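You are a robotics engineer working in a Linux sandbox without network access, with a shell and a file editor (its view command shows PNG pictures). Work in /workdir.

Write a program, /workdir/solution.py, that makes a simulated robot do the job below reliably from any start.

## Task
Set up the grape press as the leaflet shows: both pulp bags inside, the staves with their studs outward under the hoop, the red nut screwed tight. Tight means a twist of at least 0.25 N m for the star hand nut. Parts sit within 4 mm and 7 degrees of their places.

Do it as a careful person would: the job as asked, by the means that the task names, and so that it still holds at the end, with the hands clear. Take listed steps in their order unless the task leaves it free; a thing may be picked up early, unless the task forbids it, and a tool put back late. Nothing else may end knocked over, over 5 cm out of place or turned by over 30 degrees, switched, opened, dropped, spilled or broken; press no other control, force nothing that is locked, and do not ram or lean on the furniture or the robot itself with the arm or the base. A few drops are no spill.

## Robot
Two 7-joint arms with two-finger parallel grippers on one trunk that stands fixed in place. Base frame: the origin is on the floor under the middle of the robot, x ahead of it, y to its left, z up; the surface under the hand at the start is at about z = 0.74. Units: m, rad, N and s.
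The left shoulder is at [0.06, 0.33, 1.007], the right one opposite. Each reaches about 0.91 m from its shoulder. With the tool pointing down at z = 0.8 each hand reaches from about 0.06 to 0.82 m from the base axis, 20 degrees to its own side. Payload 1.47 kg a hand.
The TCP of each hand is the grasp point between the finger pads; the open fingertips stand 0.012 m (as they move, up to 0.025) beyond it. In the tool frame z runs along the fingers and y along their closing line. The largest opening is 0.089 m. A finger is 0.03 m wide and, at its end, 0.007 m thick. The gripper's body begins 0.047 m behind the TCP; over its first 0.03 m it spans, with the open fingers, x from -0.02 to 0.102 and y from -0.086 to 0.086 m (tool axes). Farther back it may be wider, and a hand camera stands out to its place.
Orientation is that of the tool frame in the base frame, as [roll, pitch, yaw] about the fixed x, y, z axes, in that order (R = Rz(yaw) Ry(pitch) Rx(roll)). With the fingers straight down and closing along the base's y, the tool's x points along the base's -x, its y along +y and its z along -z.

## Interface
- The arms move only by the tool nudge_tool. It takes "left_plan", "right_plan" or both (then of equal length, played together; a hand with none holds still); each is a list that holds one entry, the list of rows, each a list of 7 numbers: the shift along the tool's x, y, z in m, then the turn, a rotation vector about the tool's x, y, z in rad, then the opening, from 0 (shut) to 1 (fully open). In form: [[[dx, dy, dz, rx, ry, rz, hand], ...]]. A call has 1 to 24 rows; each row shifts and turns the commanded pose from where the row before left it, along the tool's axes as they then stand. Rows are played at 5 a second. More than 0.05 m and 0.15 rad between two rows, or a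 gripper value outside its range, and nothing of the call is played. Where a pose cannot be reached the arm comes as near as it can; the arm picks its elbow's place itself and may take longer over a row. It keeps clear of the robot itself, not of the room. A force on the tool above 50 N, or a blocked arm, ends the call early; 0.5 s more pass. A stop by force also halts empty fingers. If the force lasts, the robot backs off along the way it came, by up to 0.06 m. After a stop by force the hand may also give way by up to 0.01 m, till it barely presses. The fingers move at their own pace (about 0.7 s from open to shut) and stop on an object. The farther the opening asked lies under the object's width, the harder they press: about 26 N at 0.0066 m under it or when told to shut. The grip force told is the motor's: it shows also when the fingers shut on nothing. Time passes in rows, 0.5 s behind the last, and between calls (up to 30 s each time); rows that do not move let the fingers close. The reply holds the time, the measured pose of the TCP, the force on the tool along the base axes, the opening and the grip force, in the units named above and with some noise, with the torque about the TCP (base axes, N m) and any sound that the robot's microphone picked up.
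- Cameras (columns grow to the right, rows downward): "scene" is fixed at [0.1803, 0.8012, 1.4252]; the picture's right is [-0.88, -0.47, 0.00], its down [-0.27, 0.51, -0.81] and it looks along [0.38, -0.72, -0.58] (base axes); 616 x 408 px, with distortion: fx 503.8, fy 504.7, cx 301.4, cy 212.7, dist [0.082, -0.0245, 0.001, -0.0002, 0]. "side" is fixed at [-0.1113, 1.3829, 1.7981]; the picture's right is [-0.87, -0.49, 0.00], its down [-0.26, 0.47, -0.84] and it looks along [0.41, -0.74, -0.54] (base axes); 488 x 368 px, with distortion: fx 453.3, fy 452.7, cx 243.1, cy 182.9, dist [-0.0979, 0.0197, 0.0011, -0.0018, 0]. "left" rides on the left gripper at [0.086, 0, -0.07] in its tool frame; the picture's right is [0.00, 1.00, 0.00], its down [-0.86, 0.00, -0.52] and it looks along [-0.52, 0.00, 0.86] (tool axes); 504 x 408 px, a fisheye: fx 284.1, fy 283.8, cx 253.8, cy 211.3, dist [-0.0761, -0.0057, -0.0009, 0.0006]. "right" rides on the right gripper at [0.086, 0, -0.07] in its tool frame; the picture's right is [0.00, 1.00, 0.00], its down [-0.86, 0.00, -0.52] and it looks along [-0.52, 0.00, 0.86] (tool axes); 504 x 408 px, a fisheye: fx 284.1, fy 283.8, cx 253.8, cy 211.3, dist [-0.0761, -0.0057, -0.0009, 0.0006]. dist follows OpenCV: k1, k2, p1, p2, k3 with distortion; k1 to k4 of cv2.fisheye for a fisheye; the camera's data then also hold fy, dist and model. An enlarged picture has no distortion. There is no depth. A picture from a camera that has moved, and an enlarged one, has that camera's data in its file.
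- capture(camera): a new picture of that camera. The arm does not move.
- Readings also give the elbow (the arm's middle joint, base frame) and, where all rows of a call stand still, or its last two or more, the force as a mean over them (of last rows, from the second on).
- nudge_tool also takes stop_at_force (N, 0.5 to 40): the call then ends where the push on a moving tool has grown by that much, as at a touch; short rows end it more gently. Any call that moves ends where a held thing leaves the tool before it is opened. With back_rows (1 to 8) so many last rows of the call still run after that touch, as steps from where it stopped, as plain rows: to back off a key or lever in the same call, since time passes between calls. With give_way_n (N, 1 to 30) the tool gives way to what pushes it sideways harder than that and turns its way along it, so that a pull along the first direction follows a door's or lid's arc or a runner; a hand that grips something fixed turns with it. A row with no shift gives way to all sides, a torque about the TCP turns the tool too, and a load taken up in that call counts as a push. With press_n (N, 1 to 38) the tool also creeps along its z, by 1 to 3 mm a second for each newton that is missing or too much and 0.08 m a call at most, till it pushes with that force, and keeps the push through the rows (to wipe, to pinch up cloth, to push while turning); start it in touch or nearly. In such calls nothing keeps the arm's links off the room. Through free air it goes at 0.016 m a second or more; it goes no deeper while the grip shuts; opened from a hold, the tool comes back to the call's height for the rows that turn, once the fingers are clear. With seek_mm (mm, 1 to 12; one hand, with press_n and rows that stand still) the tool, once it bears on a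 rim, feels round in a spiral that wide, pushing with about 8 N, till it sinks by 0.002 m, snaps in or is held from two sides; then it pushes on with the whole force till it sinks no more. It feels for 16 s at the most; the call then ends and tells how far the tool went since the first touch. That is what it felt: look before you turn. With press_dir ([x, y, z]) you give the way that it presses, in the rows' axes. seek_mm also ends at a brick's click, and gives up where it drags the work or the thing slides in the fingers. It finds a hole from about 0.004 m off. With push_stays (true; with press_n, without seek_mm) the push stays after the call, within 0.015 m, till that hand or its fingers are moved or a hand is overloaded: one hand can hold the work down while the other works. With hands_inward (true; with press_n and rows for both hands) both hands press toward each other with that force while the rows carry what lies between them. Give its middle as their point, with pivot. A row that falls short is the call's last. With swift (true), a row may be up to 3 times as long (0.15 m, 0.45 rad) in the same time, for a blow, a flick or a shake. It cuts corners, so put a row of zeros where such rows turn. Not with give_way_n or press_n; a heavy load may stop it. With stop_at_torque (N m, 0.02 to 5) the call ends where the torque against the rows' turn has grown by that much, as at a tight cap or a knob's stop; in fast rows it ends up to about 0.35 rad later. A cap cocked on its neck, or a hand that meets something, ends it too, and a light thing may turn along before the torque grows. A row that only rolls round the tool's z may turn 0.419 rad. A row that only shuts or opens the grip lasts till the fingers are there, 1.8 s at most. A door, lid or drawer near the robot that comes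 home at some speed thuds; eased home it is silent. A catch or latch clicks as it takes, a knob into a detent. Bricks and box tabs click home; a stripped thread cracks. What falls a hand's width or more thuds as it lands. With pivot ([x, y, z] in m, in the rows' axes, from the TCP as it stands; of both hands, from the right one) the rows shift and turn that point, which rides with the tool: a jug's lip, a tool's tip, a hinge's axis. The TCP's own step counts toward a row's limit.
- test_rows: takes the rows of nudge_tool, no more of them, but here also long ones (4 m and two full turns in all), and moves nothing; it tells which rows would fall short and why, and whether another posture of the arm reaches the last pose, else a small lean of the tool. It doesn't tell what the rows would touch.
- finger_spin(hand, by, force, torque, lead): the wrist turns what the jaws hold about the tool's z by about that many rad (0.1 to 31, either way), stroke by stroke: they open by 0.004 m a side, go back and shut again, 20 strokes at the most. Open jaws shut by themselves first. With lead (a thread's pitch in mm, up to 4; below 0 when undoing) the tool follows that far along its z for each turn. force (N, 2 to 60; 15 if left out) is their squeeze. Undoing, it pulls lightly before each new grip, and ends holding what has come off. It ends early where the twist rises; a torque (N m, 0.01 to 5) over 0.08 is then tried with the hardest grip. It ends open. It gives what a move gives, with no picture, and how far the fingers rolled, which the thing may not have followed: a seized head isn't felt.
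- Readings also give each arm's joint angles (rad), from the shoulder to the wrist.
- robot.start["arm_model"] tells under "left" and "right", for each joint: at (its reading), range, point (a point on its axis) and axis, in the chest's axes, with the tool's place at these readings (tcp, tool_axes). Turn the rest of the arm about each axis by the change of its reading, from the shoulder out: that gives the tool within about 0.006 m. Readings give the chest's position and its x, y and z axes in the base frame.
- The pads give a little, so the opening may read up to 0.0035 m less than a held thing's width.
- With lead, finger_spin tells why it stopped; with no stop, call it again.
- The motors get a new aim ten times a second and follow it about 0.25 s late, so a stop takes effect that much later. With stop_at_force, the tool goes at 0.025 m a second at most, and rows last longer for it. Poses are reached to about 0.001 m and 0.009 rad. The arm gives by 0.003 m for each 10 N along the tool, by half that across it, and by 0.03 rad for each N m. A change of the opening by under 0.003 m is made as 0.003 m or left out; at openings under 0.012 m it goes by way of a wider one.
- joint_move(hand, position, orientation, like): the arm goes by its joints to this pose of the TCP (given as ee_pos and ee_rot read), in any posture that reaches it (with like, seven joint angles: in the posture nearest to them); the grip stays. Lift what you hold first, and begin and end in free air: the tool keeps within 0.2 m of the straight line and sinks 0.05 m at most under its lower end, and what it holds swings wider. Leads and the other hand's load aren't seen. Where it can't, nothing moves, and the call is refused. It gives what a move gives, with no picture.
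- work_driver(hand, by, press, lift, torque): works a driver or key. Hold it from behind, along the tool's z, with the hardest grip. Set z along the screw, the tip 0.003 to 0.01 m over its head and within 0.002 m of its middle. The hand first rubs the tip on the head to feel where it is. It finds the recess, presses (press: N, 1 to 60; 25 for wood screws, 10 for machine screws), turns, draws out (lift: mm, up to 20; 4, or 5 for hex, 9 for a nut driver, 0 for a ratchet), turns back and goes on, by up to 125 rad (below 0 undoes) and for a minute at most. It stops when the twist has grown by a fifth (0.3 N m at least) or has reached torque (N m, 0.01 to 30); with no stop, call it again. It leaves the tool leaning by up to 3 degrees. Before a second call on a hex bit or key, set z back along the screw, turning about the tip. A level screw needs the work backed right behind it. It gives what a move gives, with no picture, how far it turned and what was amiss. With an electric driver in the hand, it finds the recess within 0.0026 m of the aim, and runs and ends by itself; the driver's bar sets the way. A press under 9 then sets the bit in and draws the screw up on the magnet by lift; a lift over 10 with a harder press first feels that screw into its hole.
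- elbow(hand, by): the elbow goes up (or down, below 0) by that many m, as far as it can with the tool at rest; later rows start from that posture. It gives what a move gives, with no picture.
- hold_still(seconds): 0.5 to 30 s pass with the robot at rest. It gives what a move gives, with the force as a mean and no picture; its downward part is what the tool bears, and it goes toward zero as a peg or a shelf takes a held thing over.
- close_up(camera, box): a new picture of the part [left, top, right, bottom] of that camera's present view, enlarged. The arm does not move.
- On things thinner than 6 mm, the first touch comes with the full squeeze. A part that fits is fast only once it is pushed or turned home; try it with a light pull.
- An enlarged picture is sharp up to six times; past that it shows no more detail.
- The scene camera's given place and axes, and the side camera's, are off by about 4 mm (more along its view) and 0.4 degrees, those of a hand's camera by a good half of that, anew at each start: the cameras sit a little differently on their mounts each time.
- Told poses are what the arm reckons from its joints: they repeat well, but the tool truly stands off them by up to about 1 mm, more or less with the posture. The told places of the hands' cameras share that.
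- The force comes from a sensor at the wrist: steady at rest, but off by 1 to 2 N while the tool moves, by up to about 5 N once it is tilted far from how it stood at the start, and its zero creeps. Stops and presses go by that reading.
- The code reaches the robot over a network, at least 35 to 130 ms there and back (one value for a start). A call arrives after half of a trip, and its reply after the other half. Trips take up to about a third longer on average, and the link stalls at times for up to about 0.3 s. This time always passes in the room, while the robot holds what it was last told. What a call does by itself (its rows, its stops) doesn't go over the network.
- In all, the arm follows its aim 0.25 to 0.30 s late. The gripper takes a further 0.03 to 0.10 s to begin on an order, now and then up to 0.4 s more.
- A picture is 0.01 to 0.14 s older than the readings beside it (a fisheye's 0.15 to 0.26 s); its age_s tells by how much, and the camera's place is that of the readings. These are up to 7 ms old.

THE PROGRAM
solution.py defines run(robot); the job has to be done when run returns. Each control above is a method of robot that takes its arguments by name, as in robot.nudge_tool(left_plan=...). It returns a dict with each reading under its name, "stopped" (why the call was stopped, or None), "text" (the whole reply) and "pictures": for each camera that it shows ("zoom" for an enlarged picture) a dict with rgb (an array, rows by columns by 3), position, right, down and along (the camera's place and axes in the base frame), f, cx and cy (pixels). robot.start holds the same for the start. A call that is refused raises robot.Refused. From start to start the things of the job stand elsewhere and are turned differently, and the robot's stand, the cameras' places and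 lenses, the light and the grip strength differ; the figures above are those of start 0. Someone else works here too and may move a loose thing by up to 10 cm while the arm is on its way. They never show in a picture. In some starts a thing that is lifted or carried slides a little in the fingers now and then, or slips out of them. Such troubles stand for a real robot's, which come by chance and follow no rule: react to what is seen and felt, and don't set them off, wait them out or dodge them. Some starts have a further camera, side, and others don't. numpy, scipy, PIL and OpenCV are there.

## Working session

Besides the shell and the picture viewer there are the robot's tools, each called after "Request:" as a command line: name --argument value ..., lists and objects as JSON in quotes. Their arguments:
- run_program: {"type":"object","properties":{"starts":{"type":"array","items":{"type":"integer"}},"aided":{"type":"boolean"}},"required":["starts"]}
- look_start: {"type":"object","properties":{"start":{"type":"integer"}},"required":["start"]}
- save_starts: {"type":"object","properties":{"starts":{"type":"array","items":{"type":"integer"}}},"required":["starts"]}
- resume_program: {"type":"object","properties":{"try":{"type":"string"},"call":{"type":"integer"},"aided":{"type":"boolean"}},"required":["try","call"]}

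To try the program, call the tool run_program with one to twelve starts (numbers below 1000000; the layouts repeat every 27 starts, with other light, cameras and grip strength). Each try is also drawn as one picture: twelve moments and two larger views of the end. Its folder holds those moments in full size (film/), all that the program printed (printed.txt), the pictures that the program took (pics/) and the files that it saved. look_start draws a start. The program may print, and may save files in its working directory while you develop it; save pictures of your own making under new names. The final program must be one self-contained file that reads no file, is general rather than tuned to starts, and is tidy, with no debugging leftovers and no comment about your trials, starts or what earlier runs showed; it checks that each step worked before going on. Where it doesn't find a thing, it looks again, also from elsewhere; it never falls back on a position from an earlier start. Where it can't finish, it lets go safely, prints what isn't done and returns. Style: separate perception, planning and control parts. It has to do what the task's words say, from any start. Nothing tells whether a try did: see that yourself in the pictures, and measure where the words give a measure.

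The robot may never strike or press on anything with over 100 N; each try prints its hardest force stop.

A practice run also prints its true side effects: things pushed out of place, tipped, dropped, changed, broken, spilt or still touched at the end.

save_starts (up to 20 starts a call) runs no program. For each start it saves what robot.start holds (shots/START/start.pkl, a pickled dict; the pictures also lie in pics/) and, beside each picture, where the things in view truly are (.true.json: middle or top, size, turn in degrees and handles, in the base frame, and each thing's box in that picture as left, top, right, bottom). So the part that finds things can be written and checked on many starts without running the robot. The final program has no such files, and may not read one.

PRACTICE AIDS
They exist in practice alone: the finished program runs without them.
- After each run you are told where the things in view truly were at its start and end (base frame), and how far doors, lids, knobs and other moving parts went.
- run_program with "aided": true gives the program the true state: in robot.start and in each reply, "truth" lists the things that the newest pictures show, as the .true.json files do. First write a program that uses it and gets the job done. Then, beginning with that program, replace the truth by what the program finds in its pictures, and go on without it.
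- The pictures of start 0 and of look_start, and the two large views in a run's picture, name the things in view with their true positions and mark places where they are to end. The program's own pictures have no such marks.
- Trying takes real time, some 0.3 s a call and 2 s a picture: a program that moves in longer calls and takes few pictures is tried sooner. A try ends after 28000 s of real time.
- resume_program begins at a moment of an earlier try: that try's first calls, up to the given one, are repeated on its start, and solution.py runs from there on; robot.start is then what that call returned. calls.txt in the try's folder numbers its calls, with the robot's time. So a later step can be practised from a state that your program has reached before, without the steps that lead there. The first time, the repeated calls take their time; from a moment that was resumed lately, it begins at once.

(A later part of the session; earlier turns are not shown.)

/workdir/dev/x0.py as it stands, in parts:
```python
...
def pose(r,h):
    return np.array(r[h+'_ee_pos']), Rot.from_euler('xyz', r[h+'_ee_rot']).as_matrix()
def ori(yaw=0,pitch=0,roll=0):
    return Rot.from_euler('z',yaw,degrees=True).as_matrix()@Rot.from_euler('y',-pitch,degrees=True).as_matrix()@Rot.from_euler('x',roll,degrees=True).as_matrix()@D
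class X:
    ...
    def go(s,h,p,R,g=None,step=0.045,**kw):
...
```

```bash
cd /workdir; cat > dev/mont.py <<'EOF'
import sys,cv2,numpy as np,glob
# usage: mont.py out cols size rot files...
out,cols,size,rot=sys.argv[1],int(sys.argv[2]),int(sys.argv[3]),int(sys.argv[4])
ims=[]
for f in sys.argv[5:]:
    x=cv2.imread(f)
    if rot: x=cv2.rotate(x,cv2.ROTATE_180)
    s=size/max(x.shape[:2]); x=cv2.resize(x,None,fx=s,fy=s,interpolation=cv2.INTER_CUBIC if s>1 else cv2.INTER_AREA)
    cv2.putText(x,f.split('/')[-1][:-4],(3,14),0,0.5,(0,255,255),1)
    ims.append(x)
H=max(i.shape[0] for i in ims);W=max(i.shape[1] for i in ims)
rows=(len(ims)+cols-1)//cols
M=np.zeros((rows*H,cols*W,3),np.uint8)
for k,x in enumerate(ims): M[k//cols*H:k//cols*H+x.shape[0],k%cols*W:k%cols*W+x.shape[1]]=x
cv2.imwrite(out,M)
EOF
ls runs/005_start0/pics/*.png; python3 dev/mont.py v/a.png 2 700 1 runs/005_start0/pics/00[4-7]_zoom.png
```

```text
runs/005_start0/pics/000_left.png
runs/005_start0/pics/000_right.png
runs/005_start0/pics/000_scene.png
runs/005_start0/pics/000_side.png
runs/005_start0/pics/003_right.png
runs/005_start0/pics/004_zoom.png
runs/005_start0/pics/005_zoom.png
runs/005_start0/pics/006_zoom.png
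runs/005_start0/pics/007_zoom.png
runs/005_start0/pics/009_right.png
runs/005_start0/pics/010_zoom.png
runs/005_start0/pics/013_right.png
runs/005_start0/pics/014_zoom.png
runs/005_start0/pics/016_right.png
runs/005_start0/pics/017_zoom.png
runs/005_start0/pics/018_zoom.png
```

View /workdir/v/a.png

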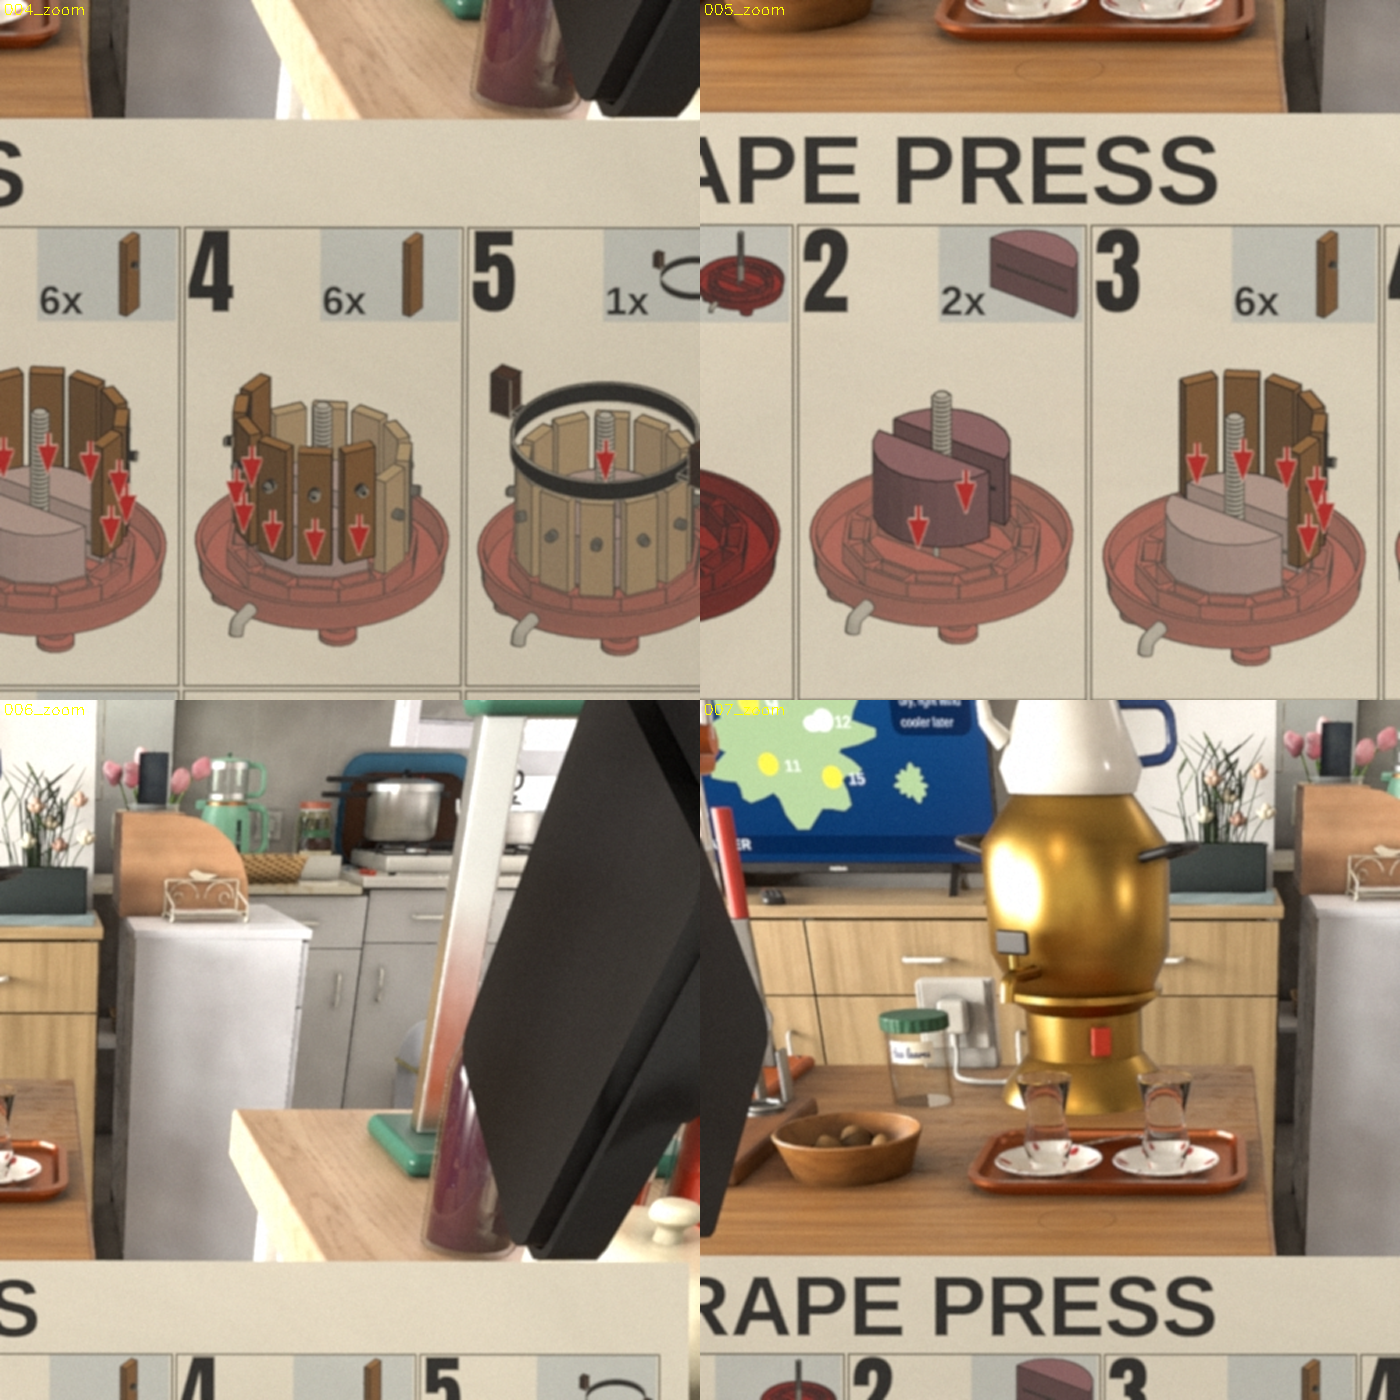

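```bash
cd /workdir; python3 dev/mont.py v/a.png 2 700 0 runs/005_start0/pics/01[3-8]_*.png
```

```text
(no output)
```

View /workdir/v/a.png

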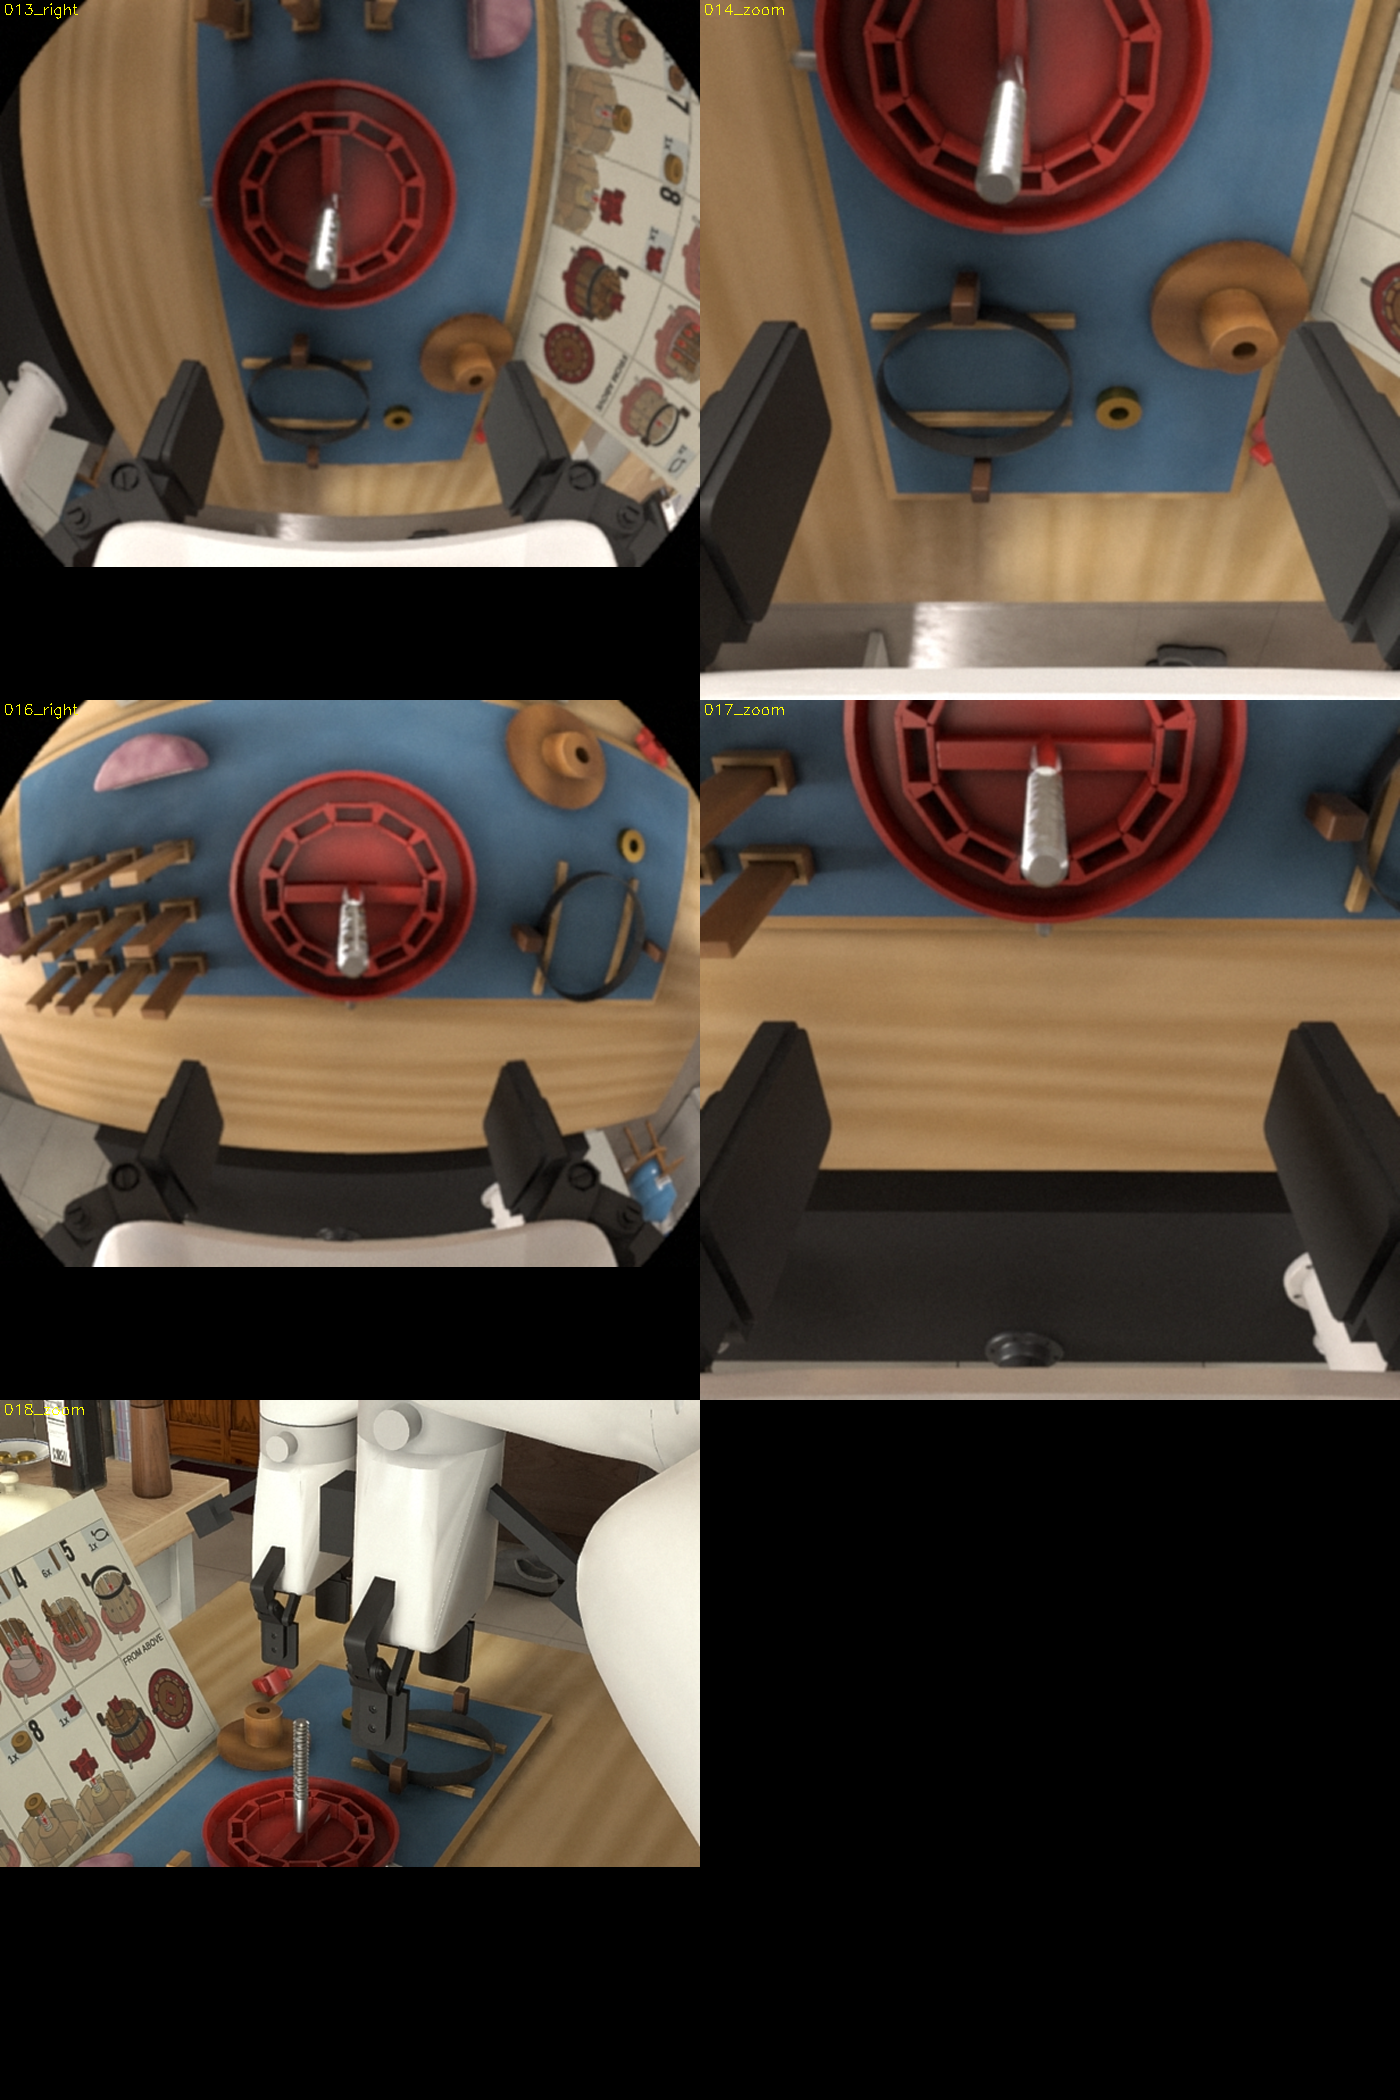

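```bash
cd /workdir; cat > dev/cam.py <<'EOF'
class Cam:
    def __init__(s,d):
        s.pos=np.array(d['position'],float)
        R=np.array([d['right'],d['down'],d['along']],float).T
        u,_,vt=np.linalg.svd(R); s.R=u@vt
        s.f=np.array([d['f'],d.get('fy',d['f'])]); s.c=np.array([d['cx'],d['cy']])
        s.model=d.get('model'); s.k=np.array(d.get('dist',[0]*5),float)
        s.rgb=d.get('rgb')
    def project(s,P):
        q=(np.asarray(P,float)-s.pos)@s.R
        if s.model=='fisheye':
            r=np.hypot(q[...,0],q[...,1])+1e-12; t=np.arctan2(r,q[...,2]); t2=t*t
            d=t*(1+t2*(s.k[0]+t2*(s.k[1]+t2*(s.k[2]+t2*s.k[3]))))
            xy=q[...,:2]*(d/r)[...,None]
        else:
            xy=q[...,:2]/q[...,2:]
            if s.model=='radial':
                x,y=xy[...,0],xy[...,1]; r2=x*x+y*y; k=s.k
                g=1+r2*(k[0]+r2*(k[1]+r2*k[4]))
                xy=np.stack([x*g+2*k[2]*x*y+k[3]*(r2+2*x*x),y*g+k[2]*(r2+2*y*y)+2*k[3]*x*y],-1)
        return xy*s.f+s.c
    def ray(s,uv):
        xy=(np.asarray(uv,float)-s.c)/s.f
        if s.model=='fisheye':
            d=np.hypot(xy[...,0],xy[...,1])+1e-12; t=d.copy()
            for _ in range(12):
                t2=t*t; t=d/(1+t2*(s.k[0]+t2*(s.k[1]+t2*(s.k[2]+t2*s.k[3]))))
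            q=np.concatenate([xy*(np.sin(t)/d)[...,None],np.cos(t)[...,None]],-1)
        else:
            if s.model=='radial':
                xy=cv2.undistortPoints(xy.reshape(-1,1,2),np.eye(3),s.k).reshape(xy.shape)
            q=np.concatenate([xy,np.ones(xy.shape[:-1]+(1,))],-1); q/=np.linalg.norm(q,axis=-1,keepdims=True)
        return q@s.R.T
    def on_z(s,uv,z):
        d=s.ray(uv); return s.pos+d*((z-s.pos[2])/d[...,2])[...,None]
def load(f):
    import json
    d=json.load(open(f[:-4]+'.json')); d['rgb']=cv2.imread(f)[...,::-1].copy(); return Cam(d)
EOF
cat >> dev/x0.py <<'EOF'
MOUNT_P=np.array([0.086,0,-0.07])
def viewpose(target,dist,yaw,pitch=0):
    R=ori(yaw,pitch); along=R@np.array([-0.518,0,0.855])
    return np.array(target)-along*dist-R@MOUNT_P,R
def zoom(x,h,P,rad):
    st=x.r.start; d=dict(st['pictures'][h]); p0,R0=pose(st,h); p,R=pose(x.cur,h); M=R@R0.T
    d['position']=p+M@(d['position']-p0)
    for k in ('right','down','along'): d[k]=M@d[k]
    c=Cam(d); uv=c.project(np.array(P)); w=rad/np.linalg.norm(np.array(P)-c.pos)*c.f[0]
    box=[int(max(0,uv[0]-w)),int(max(0,uv[1]-w)),int(min(504,uv[0]+w)),int(min(408,uv[1]+w))]
    try: return x.r.close_up(camera=h,box=box)
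    except x.r.Refused as e: print('refused',box,e)
EOF
cat dev/x0.py dev/cam.py > solution.py; cat >> solution.py <<'EOF'
def run(robot):
    x=X(robot)
    x.go('left',[0.40,0.35,1.1],ori(0))
    C=np.array([0.6055,-0.02,0.785])
    x.go('right',[0.55,-0.05,1.0],ori(-10))
    for yaw,off,z in ((-10,0.0,0.97),(-90,0.0,0.97),(-180,0.0,0.97),(-270,0,0.97),(-270,0.06,0.95),(-180,0.06,0.95),(-90,0.06,0.95),(-10,0.06,0.95)):
        R=ori(yaw); p=C+R[:,0]*(off-0.02); p[2]=z
        x.go('right',p,R)
        robot.capture(camera='right')
        zoom(x,'right',C,0.085)
    # settling test
    for i in range(3):
        r=robot.nudge_tool(right_plan=[[[0,0,0,0,0,0,1]]]); print(r['right_ee_pos'],r['right_ee_rot'])
    for d in ([0.01,0,0],[0.0005,0,0],[0.0005,0,0],[0.0005,0,0],[-0.0005,0,0],[-0.0005,0,0],[-0.0005,0,0],[-0.01,0,0],[0,0.01,0],[0,0.0005,0],[0,0.0005,0],[0,-0.0005,0],[0,-0.0005,0],[0,-0.01,0],[0,0,0.01],[0,0,0.0005],[0,0,-0.0005],[0,0,-0.01]):
        r=robot.nudge_tool(right_plan=[[d+[0,0,0,1]]]); print(d,r['right_ee_pos'],r['right_ee_rot'],r['time_s'])
    x.cur=r
    for P,rad,yaws in (([0.735,-0.18,0.775],0.065,(-10,-90)),([0.665,-0.27,0.757],0.035,(-90,-10)),([0.57,-0.26,0.775],0.11,(-10,-90,-180)),([0.81,-0.34,0.75],0.04,(-60,-10))):
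        for yaw in yaws:
            R=ori(yaw); p=np.array(P)+R[:,0]*(0.04 if P[0]>0.7 else -0.02); p[2]=0.90 if rad<0.1 else 0.96
            if P[0]>0.8: p=np.array([0.72,-0.32,0.88])
            x.go('right',p,R); zoom(x,'right',P,rad)
    x.go('right',[0.45,-0.3,1.05],ori(-10))
    for P,rad,yaws in (([0.526,0.135,0.80],0.065,(10,90,180)),([0.732,0.145,0.78],0.065,(10,90)),([0.598,0.419,0.766],0.065,(180,90,20))):
        for yaw in yaws:
            R=ori(yaw); p=np.array(P)+R[:,0]*0.05; p[2]=0.95
            x.go('left',p,R); zoom(x,'left',P,rad)
EOF
```

```text
(no output)
```

Request:
run_program --starts '[0]'

```text
start 0: the program ran to its end; ended at 93 s after 82 calls; force stops 0; side effects: none; picture: runs/006_start0/film.png
truly, at the start (base frame, m): grape press pan middle [0.595, -0.02, 0.831], turned -90.0 degrees; grape pulp bag middle [0.598, 0.419, 0.766], turned -168.0 degrees; grape pulp bag middle [0.732, 0.145, 0.779], turned -90.0 degrees; press stave middle [0.526, 0.3, 0.799], turned -90.0 degrees; press stave middle [0.526, 0.245, 0.799], turned -90.0 degrees; press stave middle [0.526, 0.19, 0.799], turned -90.0 degrees; press stave middle [0.526, 0.135, 0.799], turned -90.0 degrees; press stave middle [0.581, 0.3, 0.799], turned -90.0 degrees; press stave middle [0.581, 0.245, 0.799], turned -90.0 degrees; press stave middle [0.581, 0.19, 0.799], turned -90.0 degrees; press stave middle [0.581, 0.135, 0.799], turned -90.0 degrees; press stave middle [0.636, 0.3, 0.799], turned -90.0 degrees; press stave middle [0.636, 0.245, 0.799], turned -90.0 degrees; press stave middle [0.636, 0.19, 0.799], turned -90.0 degrees; press stave middle [0.636, 0.135, 0.799], turned -90.0 degrees; press hoop middle [0.57, -0.26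, 0.778], turned -90.0 degrees
truly, at the end (base frame, m): grape press pan middle [0.595, -0.02, 0.831], turned -90.0 degrees; grape pulp bag middle [0.598, 0.419, 0.766], turned -168.0 degrees; grape pulp bag middle [0.732, 0.145, 0.779], turned -90.0 degrees; press stave middle [0.526, 0.3, 0.799], turned -90.0 degrees; press stave middle [0.526, 0.245, 0.799], turned -90.0 degrees; press stave middle [0.526, 0.19, 0.799], turned -90.0 degrees; press stave middle [0.526, 0.135, 0.799], turned -90.0 degrees; press stave middle [0.581, 0.3, 0.799], turned -90.0 degrees; press stave middle [0.581, 0.245, 0.799], turned -90.0 degrees; press stave middle [0.581, 0.19, 0.799], turned -90.0 degrees; press stave middle [0.581, 0.135, 0.799], turned -90.0 degrees; press stave middle [0.636, 0.3, 0.799], turned -90.0 degrees; press stave middle [0.636, 0.245, 0.799], turned -90.0 degrees; press stave middle [0.636, 0.19, 0.799], turned -90.0 degrees; press stave middle [0.636, 0.135, 0.799], turned -90.0 degrees; press hoop middle [0.57, -0.26, 0.778], turned -90.0 degrees
12  0.8995] rot err 0.005 None [0.237, 0.529, -0.222, 1.529, 0.127, 1.098, -1.587] F [0.0, 0.1, 0.2] gap 0.0888
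right -> [ 0.6847 -0.2735  0.9   ] got [ 0.6847 -0.273   0.8994] rot err 0.003 None [0.052, 0.599, 0.054, 1.405, -0.035, 1.14, -2.857] F [-0.1, 0.5, 0.1] gap 0.0888
right -> [ 0.5897 -0.2635  0.96  ] got [ 0.5894 -0.2632  0.9601] rot err 0.003 None [0.096, 0.218, 0.033, 1.791, -0.01, 1.133, -2.833] F [0.0, 0.3, 0.0] gap 0.0888
right -> [ 0.57 -0.28  0.96] got [ 0.5704 -0.2797  0.9601] rot err 0.007 None [0.162, 0.152, -0.07, 1.876, 0.016, 1.117, -1.478] F [0.0, 0.3, 0.0] gap 0.0888
right -> [ 0.55 -0.26  0.96] got [ 0.5494 -0.2605  0.9595] rot err 0.005 None [0.255, 0.087, -0.119, 1.96, 0.014, 1.091, 0.133] F [0.0, 0.4, 0.0] gap 0.0888
right -> [ 0.72 -0.32  0.88] got [ 0.721  -0.3195  0.8808] rot err 0.007 None [-0.04, 0.757, 0.089, 1.197, -0.068, 1.192, -2.049] F [0.0, 0.4, 0.1] gap 0.0888
right -> [ 0.72 -0.32  0.88] got [ 0.7196 -0.3198  0.88  ] rot err 0.006 None [-0.145, 0.759, 0.253, 1.22, -0.19, 1.183, -2.852] F [-0.2, 0.1, 0.2] gap 0.0888
right -> [ 0.45 -0.3   1.05] got [ 0.4495 -0.301   1.0503] rot err 0.004 None [-0.255, -0.318, 0.281, 2.112, 0.091, 1.333, -2.976] F [0.1, 0.2, 0.2] gap 0.0888
left -> [0.4768 0.1263 0.95  ] got [0.4763 0.1279 0.9492] rot err 0.011 None [2.093, -0.312, -1.534, 2.077, -0.358, 1.112, -2.239] F [0.3, 0.0, 0.5] gap 0.0888
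left -> [0.526 0.085 0.95 ] got [0.5262 0.0842 0.9502] rot err 0.006 None [2.716, -0.358, -2.11, 1.829, -0.333, 1.14, -0.848] F [-0.4, 0.0, 0.1] gap 0.0888
left -> [0.576 0.135 0.95 ] got [0.5773 0.1349 0.9509] rot err 0.006 None [2.744, -0.424, -2.239, 1.712, -0.354, 1.176, 0.593] F [0.0, -0.1, 0.3] gap 0.0888
left -> [0.6828 0.1363 0.95  ] got [0.6821 0.1364 0.9503] rot err 0.003 None [2.857, -0.991, -1.939, 1.082, -0.895, 1.56, -2.281] F [-0.3, -0.2, 0.3] gap 0.0888
left -> [0.732 0.095 0.95 ] got [0.71   0.1133 0.9498] rot err 0.602 None [3.068, -1.239, -1.609, 0.698, -1.323, 1.798, -1.527] F [-0.1, -0.4, 0.2] gap 0.0888
left -> [0.648 0.419 0.95 ] got [0.6469 0.4198 0.9506] rot err 0.009 None [2.108, -1.122, -1.539, 1.442, -1.136, 1.651, 0.44] F [0.3, -0.1, 0.1] gap 0.0888
left -> [0.598 0.369 0.95 ] got [0.5981 0.3685 0.9506] rot err 0.004 None [2.023, -1.234, -1.354, 1.686, -1.208, 1.735, -0.939] F [0.0, 0.3, 0.1] gap 0.0888
left -> [0.551  0.4019 0.95  ] got [0.5507 0.4024 0.9499] rot err 0.008 None [1.866, -1.381, -1.215, 1.854, -1.271, 1.848, -2.142] F [0.2, 0.1, 0.0] gap 0.0888
```

```bash
cd /workdir; head -34 runs/006_start0/printed.txt | cut -c1-170; ls runs/006_start0/pics/*zoom.png | xargs -n1 basename | tr '\n' ' '; python3 dev/mont.py v/a.png 3 504 0 $(ls runs/006_start0/pics/*zoom.png | head -9)
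```

```text
left -> [0.4  0.35 1.1 ] got [0.4    0.3508 1.0999] rot err 0.007 None [1.304, -0.895, -0.808, 2.049, -0.609, 1.758, -2.55] F [0.2, -0.3, 0.1] gap 0.0888
right -> [ 0.55 -0.05  1.  ] got [ 0.5505 -0.0507  1.0005] rot err 0.006 None [0.445, 0.311, 0.086, 1.548, -0.026, 1.29, -2.435] F [-0.4, -0.2, 0.8] gap 0.0888
right -> [ 0.6252 -0.0235  0.97  ] got [ 0.625  -0.0233  0.9711] rot err 0.006 None [0.445, 0.634, 0.084, 1.147, -0.049, 1.363, -2.44] F [0.0, 0.3, 0.0] gap 0.0888
right -> [ 0.6055 -0.04    0.97  ] got [ 0.6059 -0.0401  0.9687] rot err 0.004 None [0.604, 0.525, -0.161, 1.33, 0.082, 1.293, -1.133] F [0.1, 0.3, 0.1] gap 0.0888
right -> [ 0.5855 -0.02    0.97  ] got [ 0.5853 -0.0206  0.9704] rot err 0.005 None [0.801, 0.511, -0.367, 1.374, 0.183, 1.292, 0.431] F [0.1, 0.2, 0.0] gap 0.0888
right -> [0.6055 0.     0.97  ] got [6.052e-01 6.000e-04 9.692e-01] rot err 0.002 None [0.923, 0.686, -0.614, 1.175, 0.38, 1.391, 1.922] F [-0.4, 0.0, -0.2] gap 0.0888
right -> [ 0.6055 -0.06    0.95  ] got [ 0.6058 -0.0593  0.9505] rot err 0.006 None [0.925, 0.574, -0.641, 1.415, 0.351, 1.265, 1.822] F [-0.2, 0.2, 0.3] gap 0.0888
right -> [ 0.6455 -0.02    0.95  ] got [ 0.6457 -0.0206  0.9506] rot err 0.006 None [0.674, 0.757, -0.337, 1.03, 0.23, 1.388, 0.387] F [0.4, -0.1, 0.2] gap 0.0888
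right -> [0.6055 0.02   0.95  ] got [0.6055 0.0201 0.9503] rot err 0.008 None [0.62, 0.656, -0.079, 1.169, 0.047, 1.314, -1.03] F [0.1, 0.2, 0.1] gap 0.0888
right -> [ 0.5661 -0.0131  0.95  ] got [ 0.5658 -0.0143  0.9496] rot err 0.004 None [0.424, 0.45, 0.173, 1.496, -0.082, 1.204, -2.356] F [0.0, 0.1, 0.2] gap 0.0888
[0.5659, -0.0138, 0.95] [-3.138, 0.0, 2.962]
[0.5659, -0.0138, 0.95] [-3.138, 0.0, 2.962]
[0.5659, -0.0138, 0.95] [-3.138, 0.0, 2.962]
[0.01, 0, 0] [0.5558, -0.011, 0.9505] [-3.138, 0.0, 2.964] 28.9
[0.0005, 0, 0] [0.5558, -0.0111, 0.9503] [-3.138, 0.0, 2.964] 29.8
[0.0005, 0, 0] [0.5551, -0.0117, 0.9504] [-3.14, 0.0, 2.962] 30.6
[0.0005, 0, 0] [0.5545, -0.0108, 0.9502] [-3.138, 0.0, 2.963] 31.4
[-0.0005, 0, 0] [0.5546, -0.0111, 0.9502] [-3.138, 0.0, 2.963] 32.3
[-0.0005, 0, 0] [0.5559, -0.0114, 0.9503] [-3.138, 0.0, 2.962] 33.1
[-0.0005, 0, 0] [0.5558, -0.0114, 0.9504] [-3.138, 0.0, 2.962] 34.0
[-0.01, 0, 0] [0.5653, -0.0133, 0.9502] [-3.138, -0.002, 2.963] 34.8
[0, 0.01, 0] [0.5676, -0.0028, 0.9501] [-3.138, 0.0, 2.962] 35.7
[0, 0.0005, 0] [0.5674, -0.0031, 0.9499] [-3.138, 0.0, 2.962] 36.5
[0, 0.0005, 0] [0.5678, -0.0016, 0.9502] [-3.138, 0.0, 2.964] 37.3
[0, -0.0005, 0] [0.5674, -0.0033, 0.9498] [-3.138, 0.0, 2.962] 38.2
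[0, -0.0005, 0] [0.5674, -0.0032, 0.95] [-3.138, 0.0, 2.964] 39.0
[0, -0.01, 0] [0.5657, -0.0131, 0.9504] [-3.14, 0.0, 2.964] 40.0
[0, 0, 0.01] [0.5661, -0.0128, 0.9398] [-3.138, 0.0, 2.962] 40.9
[0, 0, 0.0005] [0.566, -0.0128, 0.9401] [-3.138, 0.0, 2.963] 41.7
[0, 0, -0.0005] [0.566, -0.0128, 0.9401] [-3.138, 0.0, 2.963] 42.5
[0, 0, -0.01] [0.5653, -0.0132, 0.9501] [-3.138, 0.0, 2.963] 43.4
right -> [ 0.6956 -0.1731  0.9   ] got [ 0.6962 -0.1734  0.8997] rot err 0.004 None [0.19, 0.716, 0.079, 1.213, -0.054, 1.216, -2.695] F [-0.2, 0.1, 0.3] gap 0.0888
right -> [ 0.735 -0.14   0.9  ] got [ 0.7344 -0.1385  0.8999] rot err 0.005 None [0.325, 1.0, -0.122, 0.724, 0.099, 1.421, -1.326] F [0.0, 0.2, 0.1] gap 0.0888
right -> [ 0.665 -0.29   0.9  ] got [ 0.6651 -0.2912  0.8995] rot err 0.005 None [0.237, 0.529, -0.222, 1.529, 0.127, 1.098, -1.587] F [0.0, 0.1, 0.2] gap 0.0888
005_zoom.png 009_zoom.png 012_zoom.png 016_zoom.png 019_zoom.png 022_zoom.png 026_zoom.png 029_zoom.png 056_zoom.png 058_zoom.png 061_zoom.png 063_zoom.png 065_zoom.png 068_zoom.png 070_zoom.png 073_zoom.png 075_zoom.png 079_zoom.png 081_zoom.png 084_zoom.png 087_zoom.png 089_zoom.png 092_zoom.png 094_zoom.png 097_zoom.png 
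```

View /workdir/v/a.png

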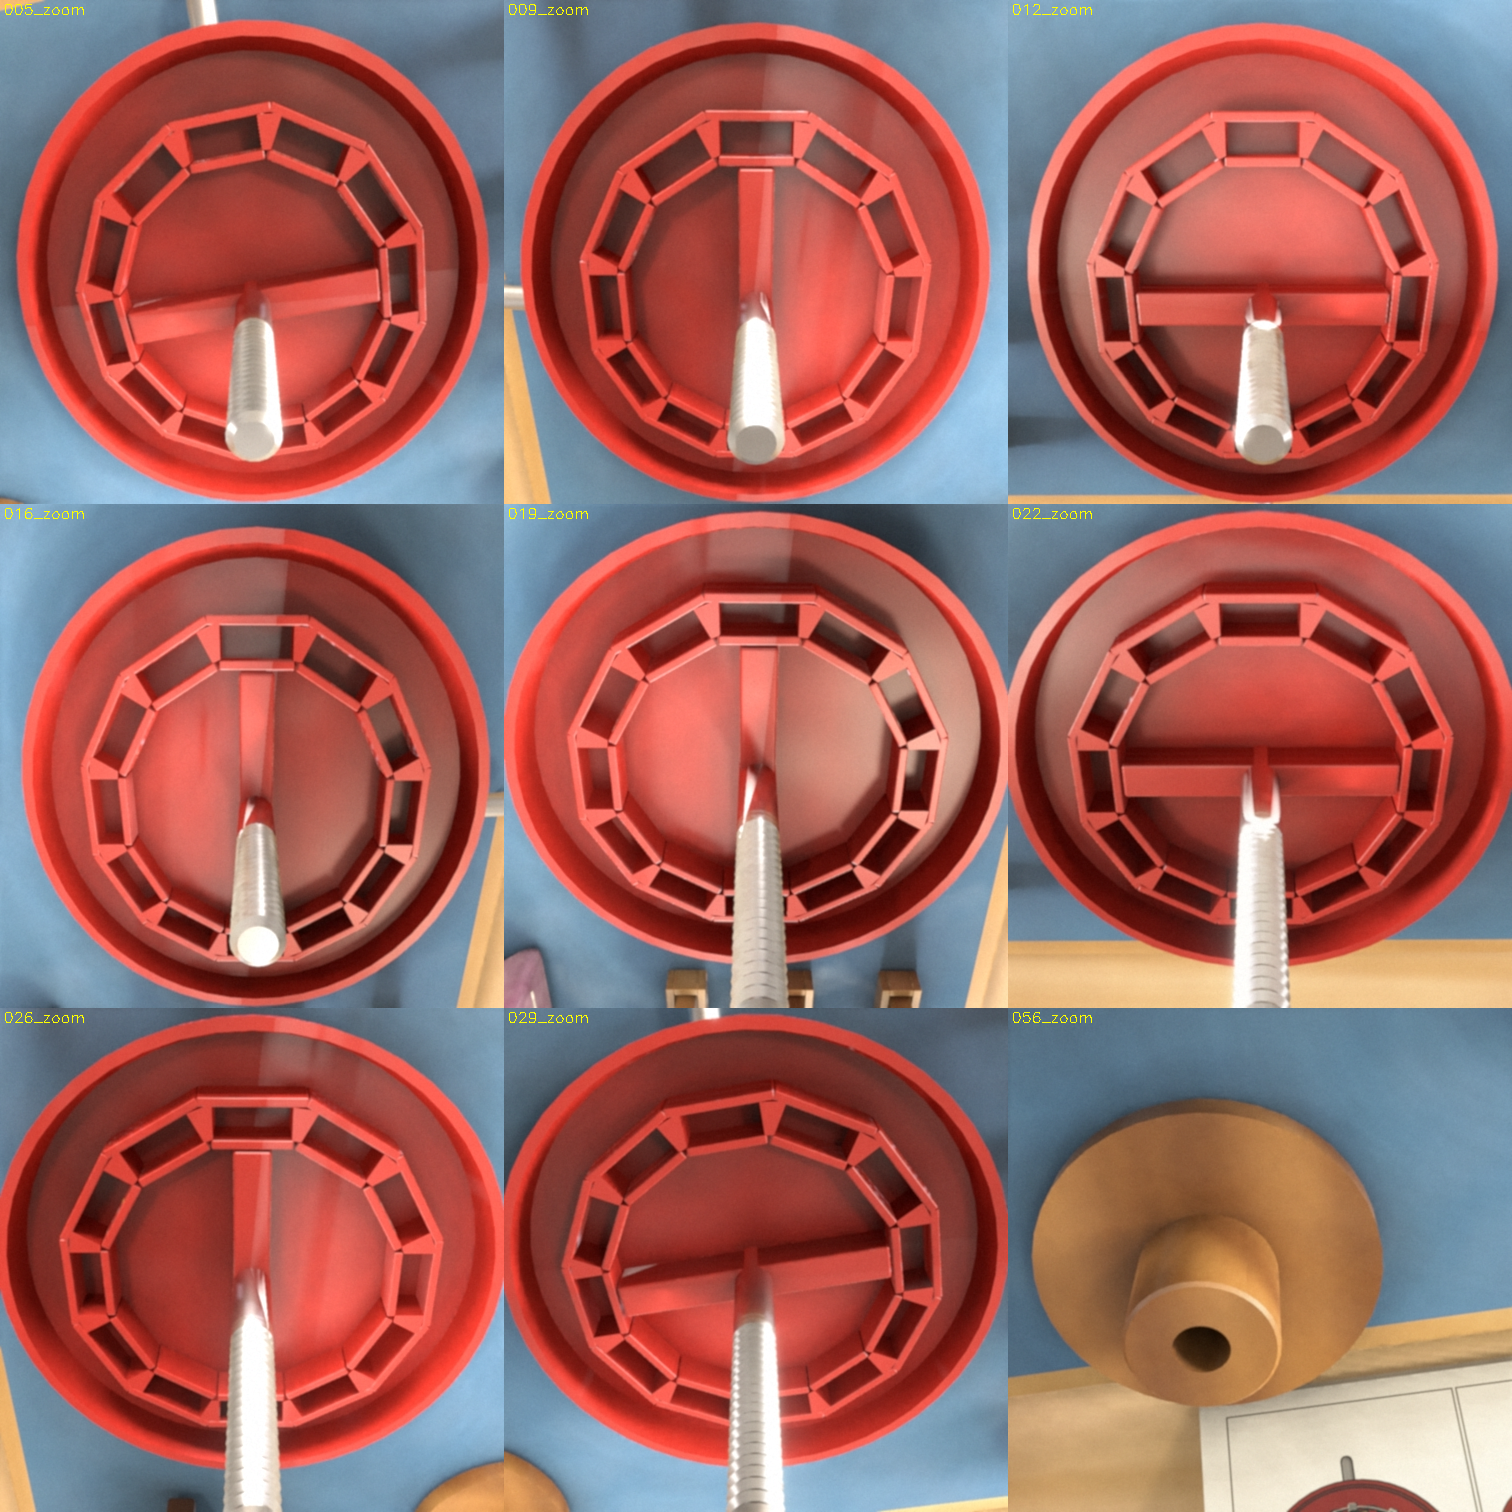

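```bash
cd /workdir; python3 dev/mont.py v/a.png 4 440 0 $(ls runs/006_start0/pics/*zoom.png | tail -n +10)
```

```text
(no output)
```

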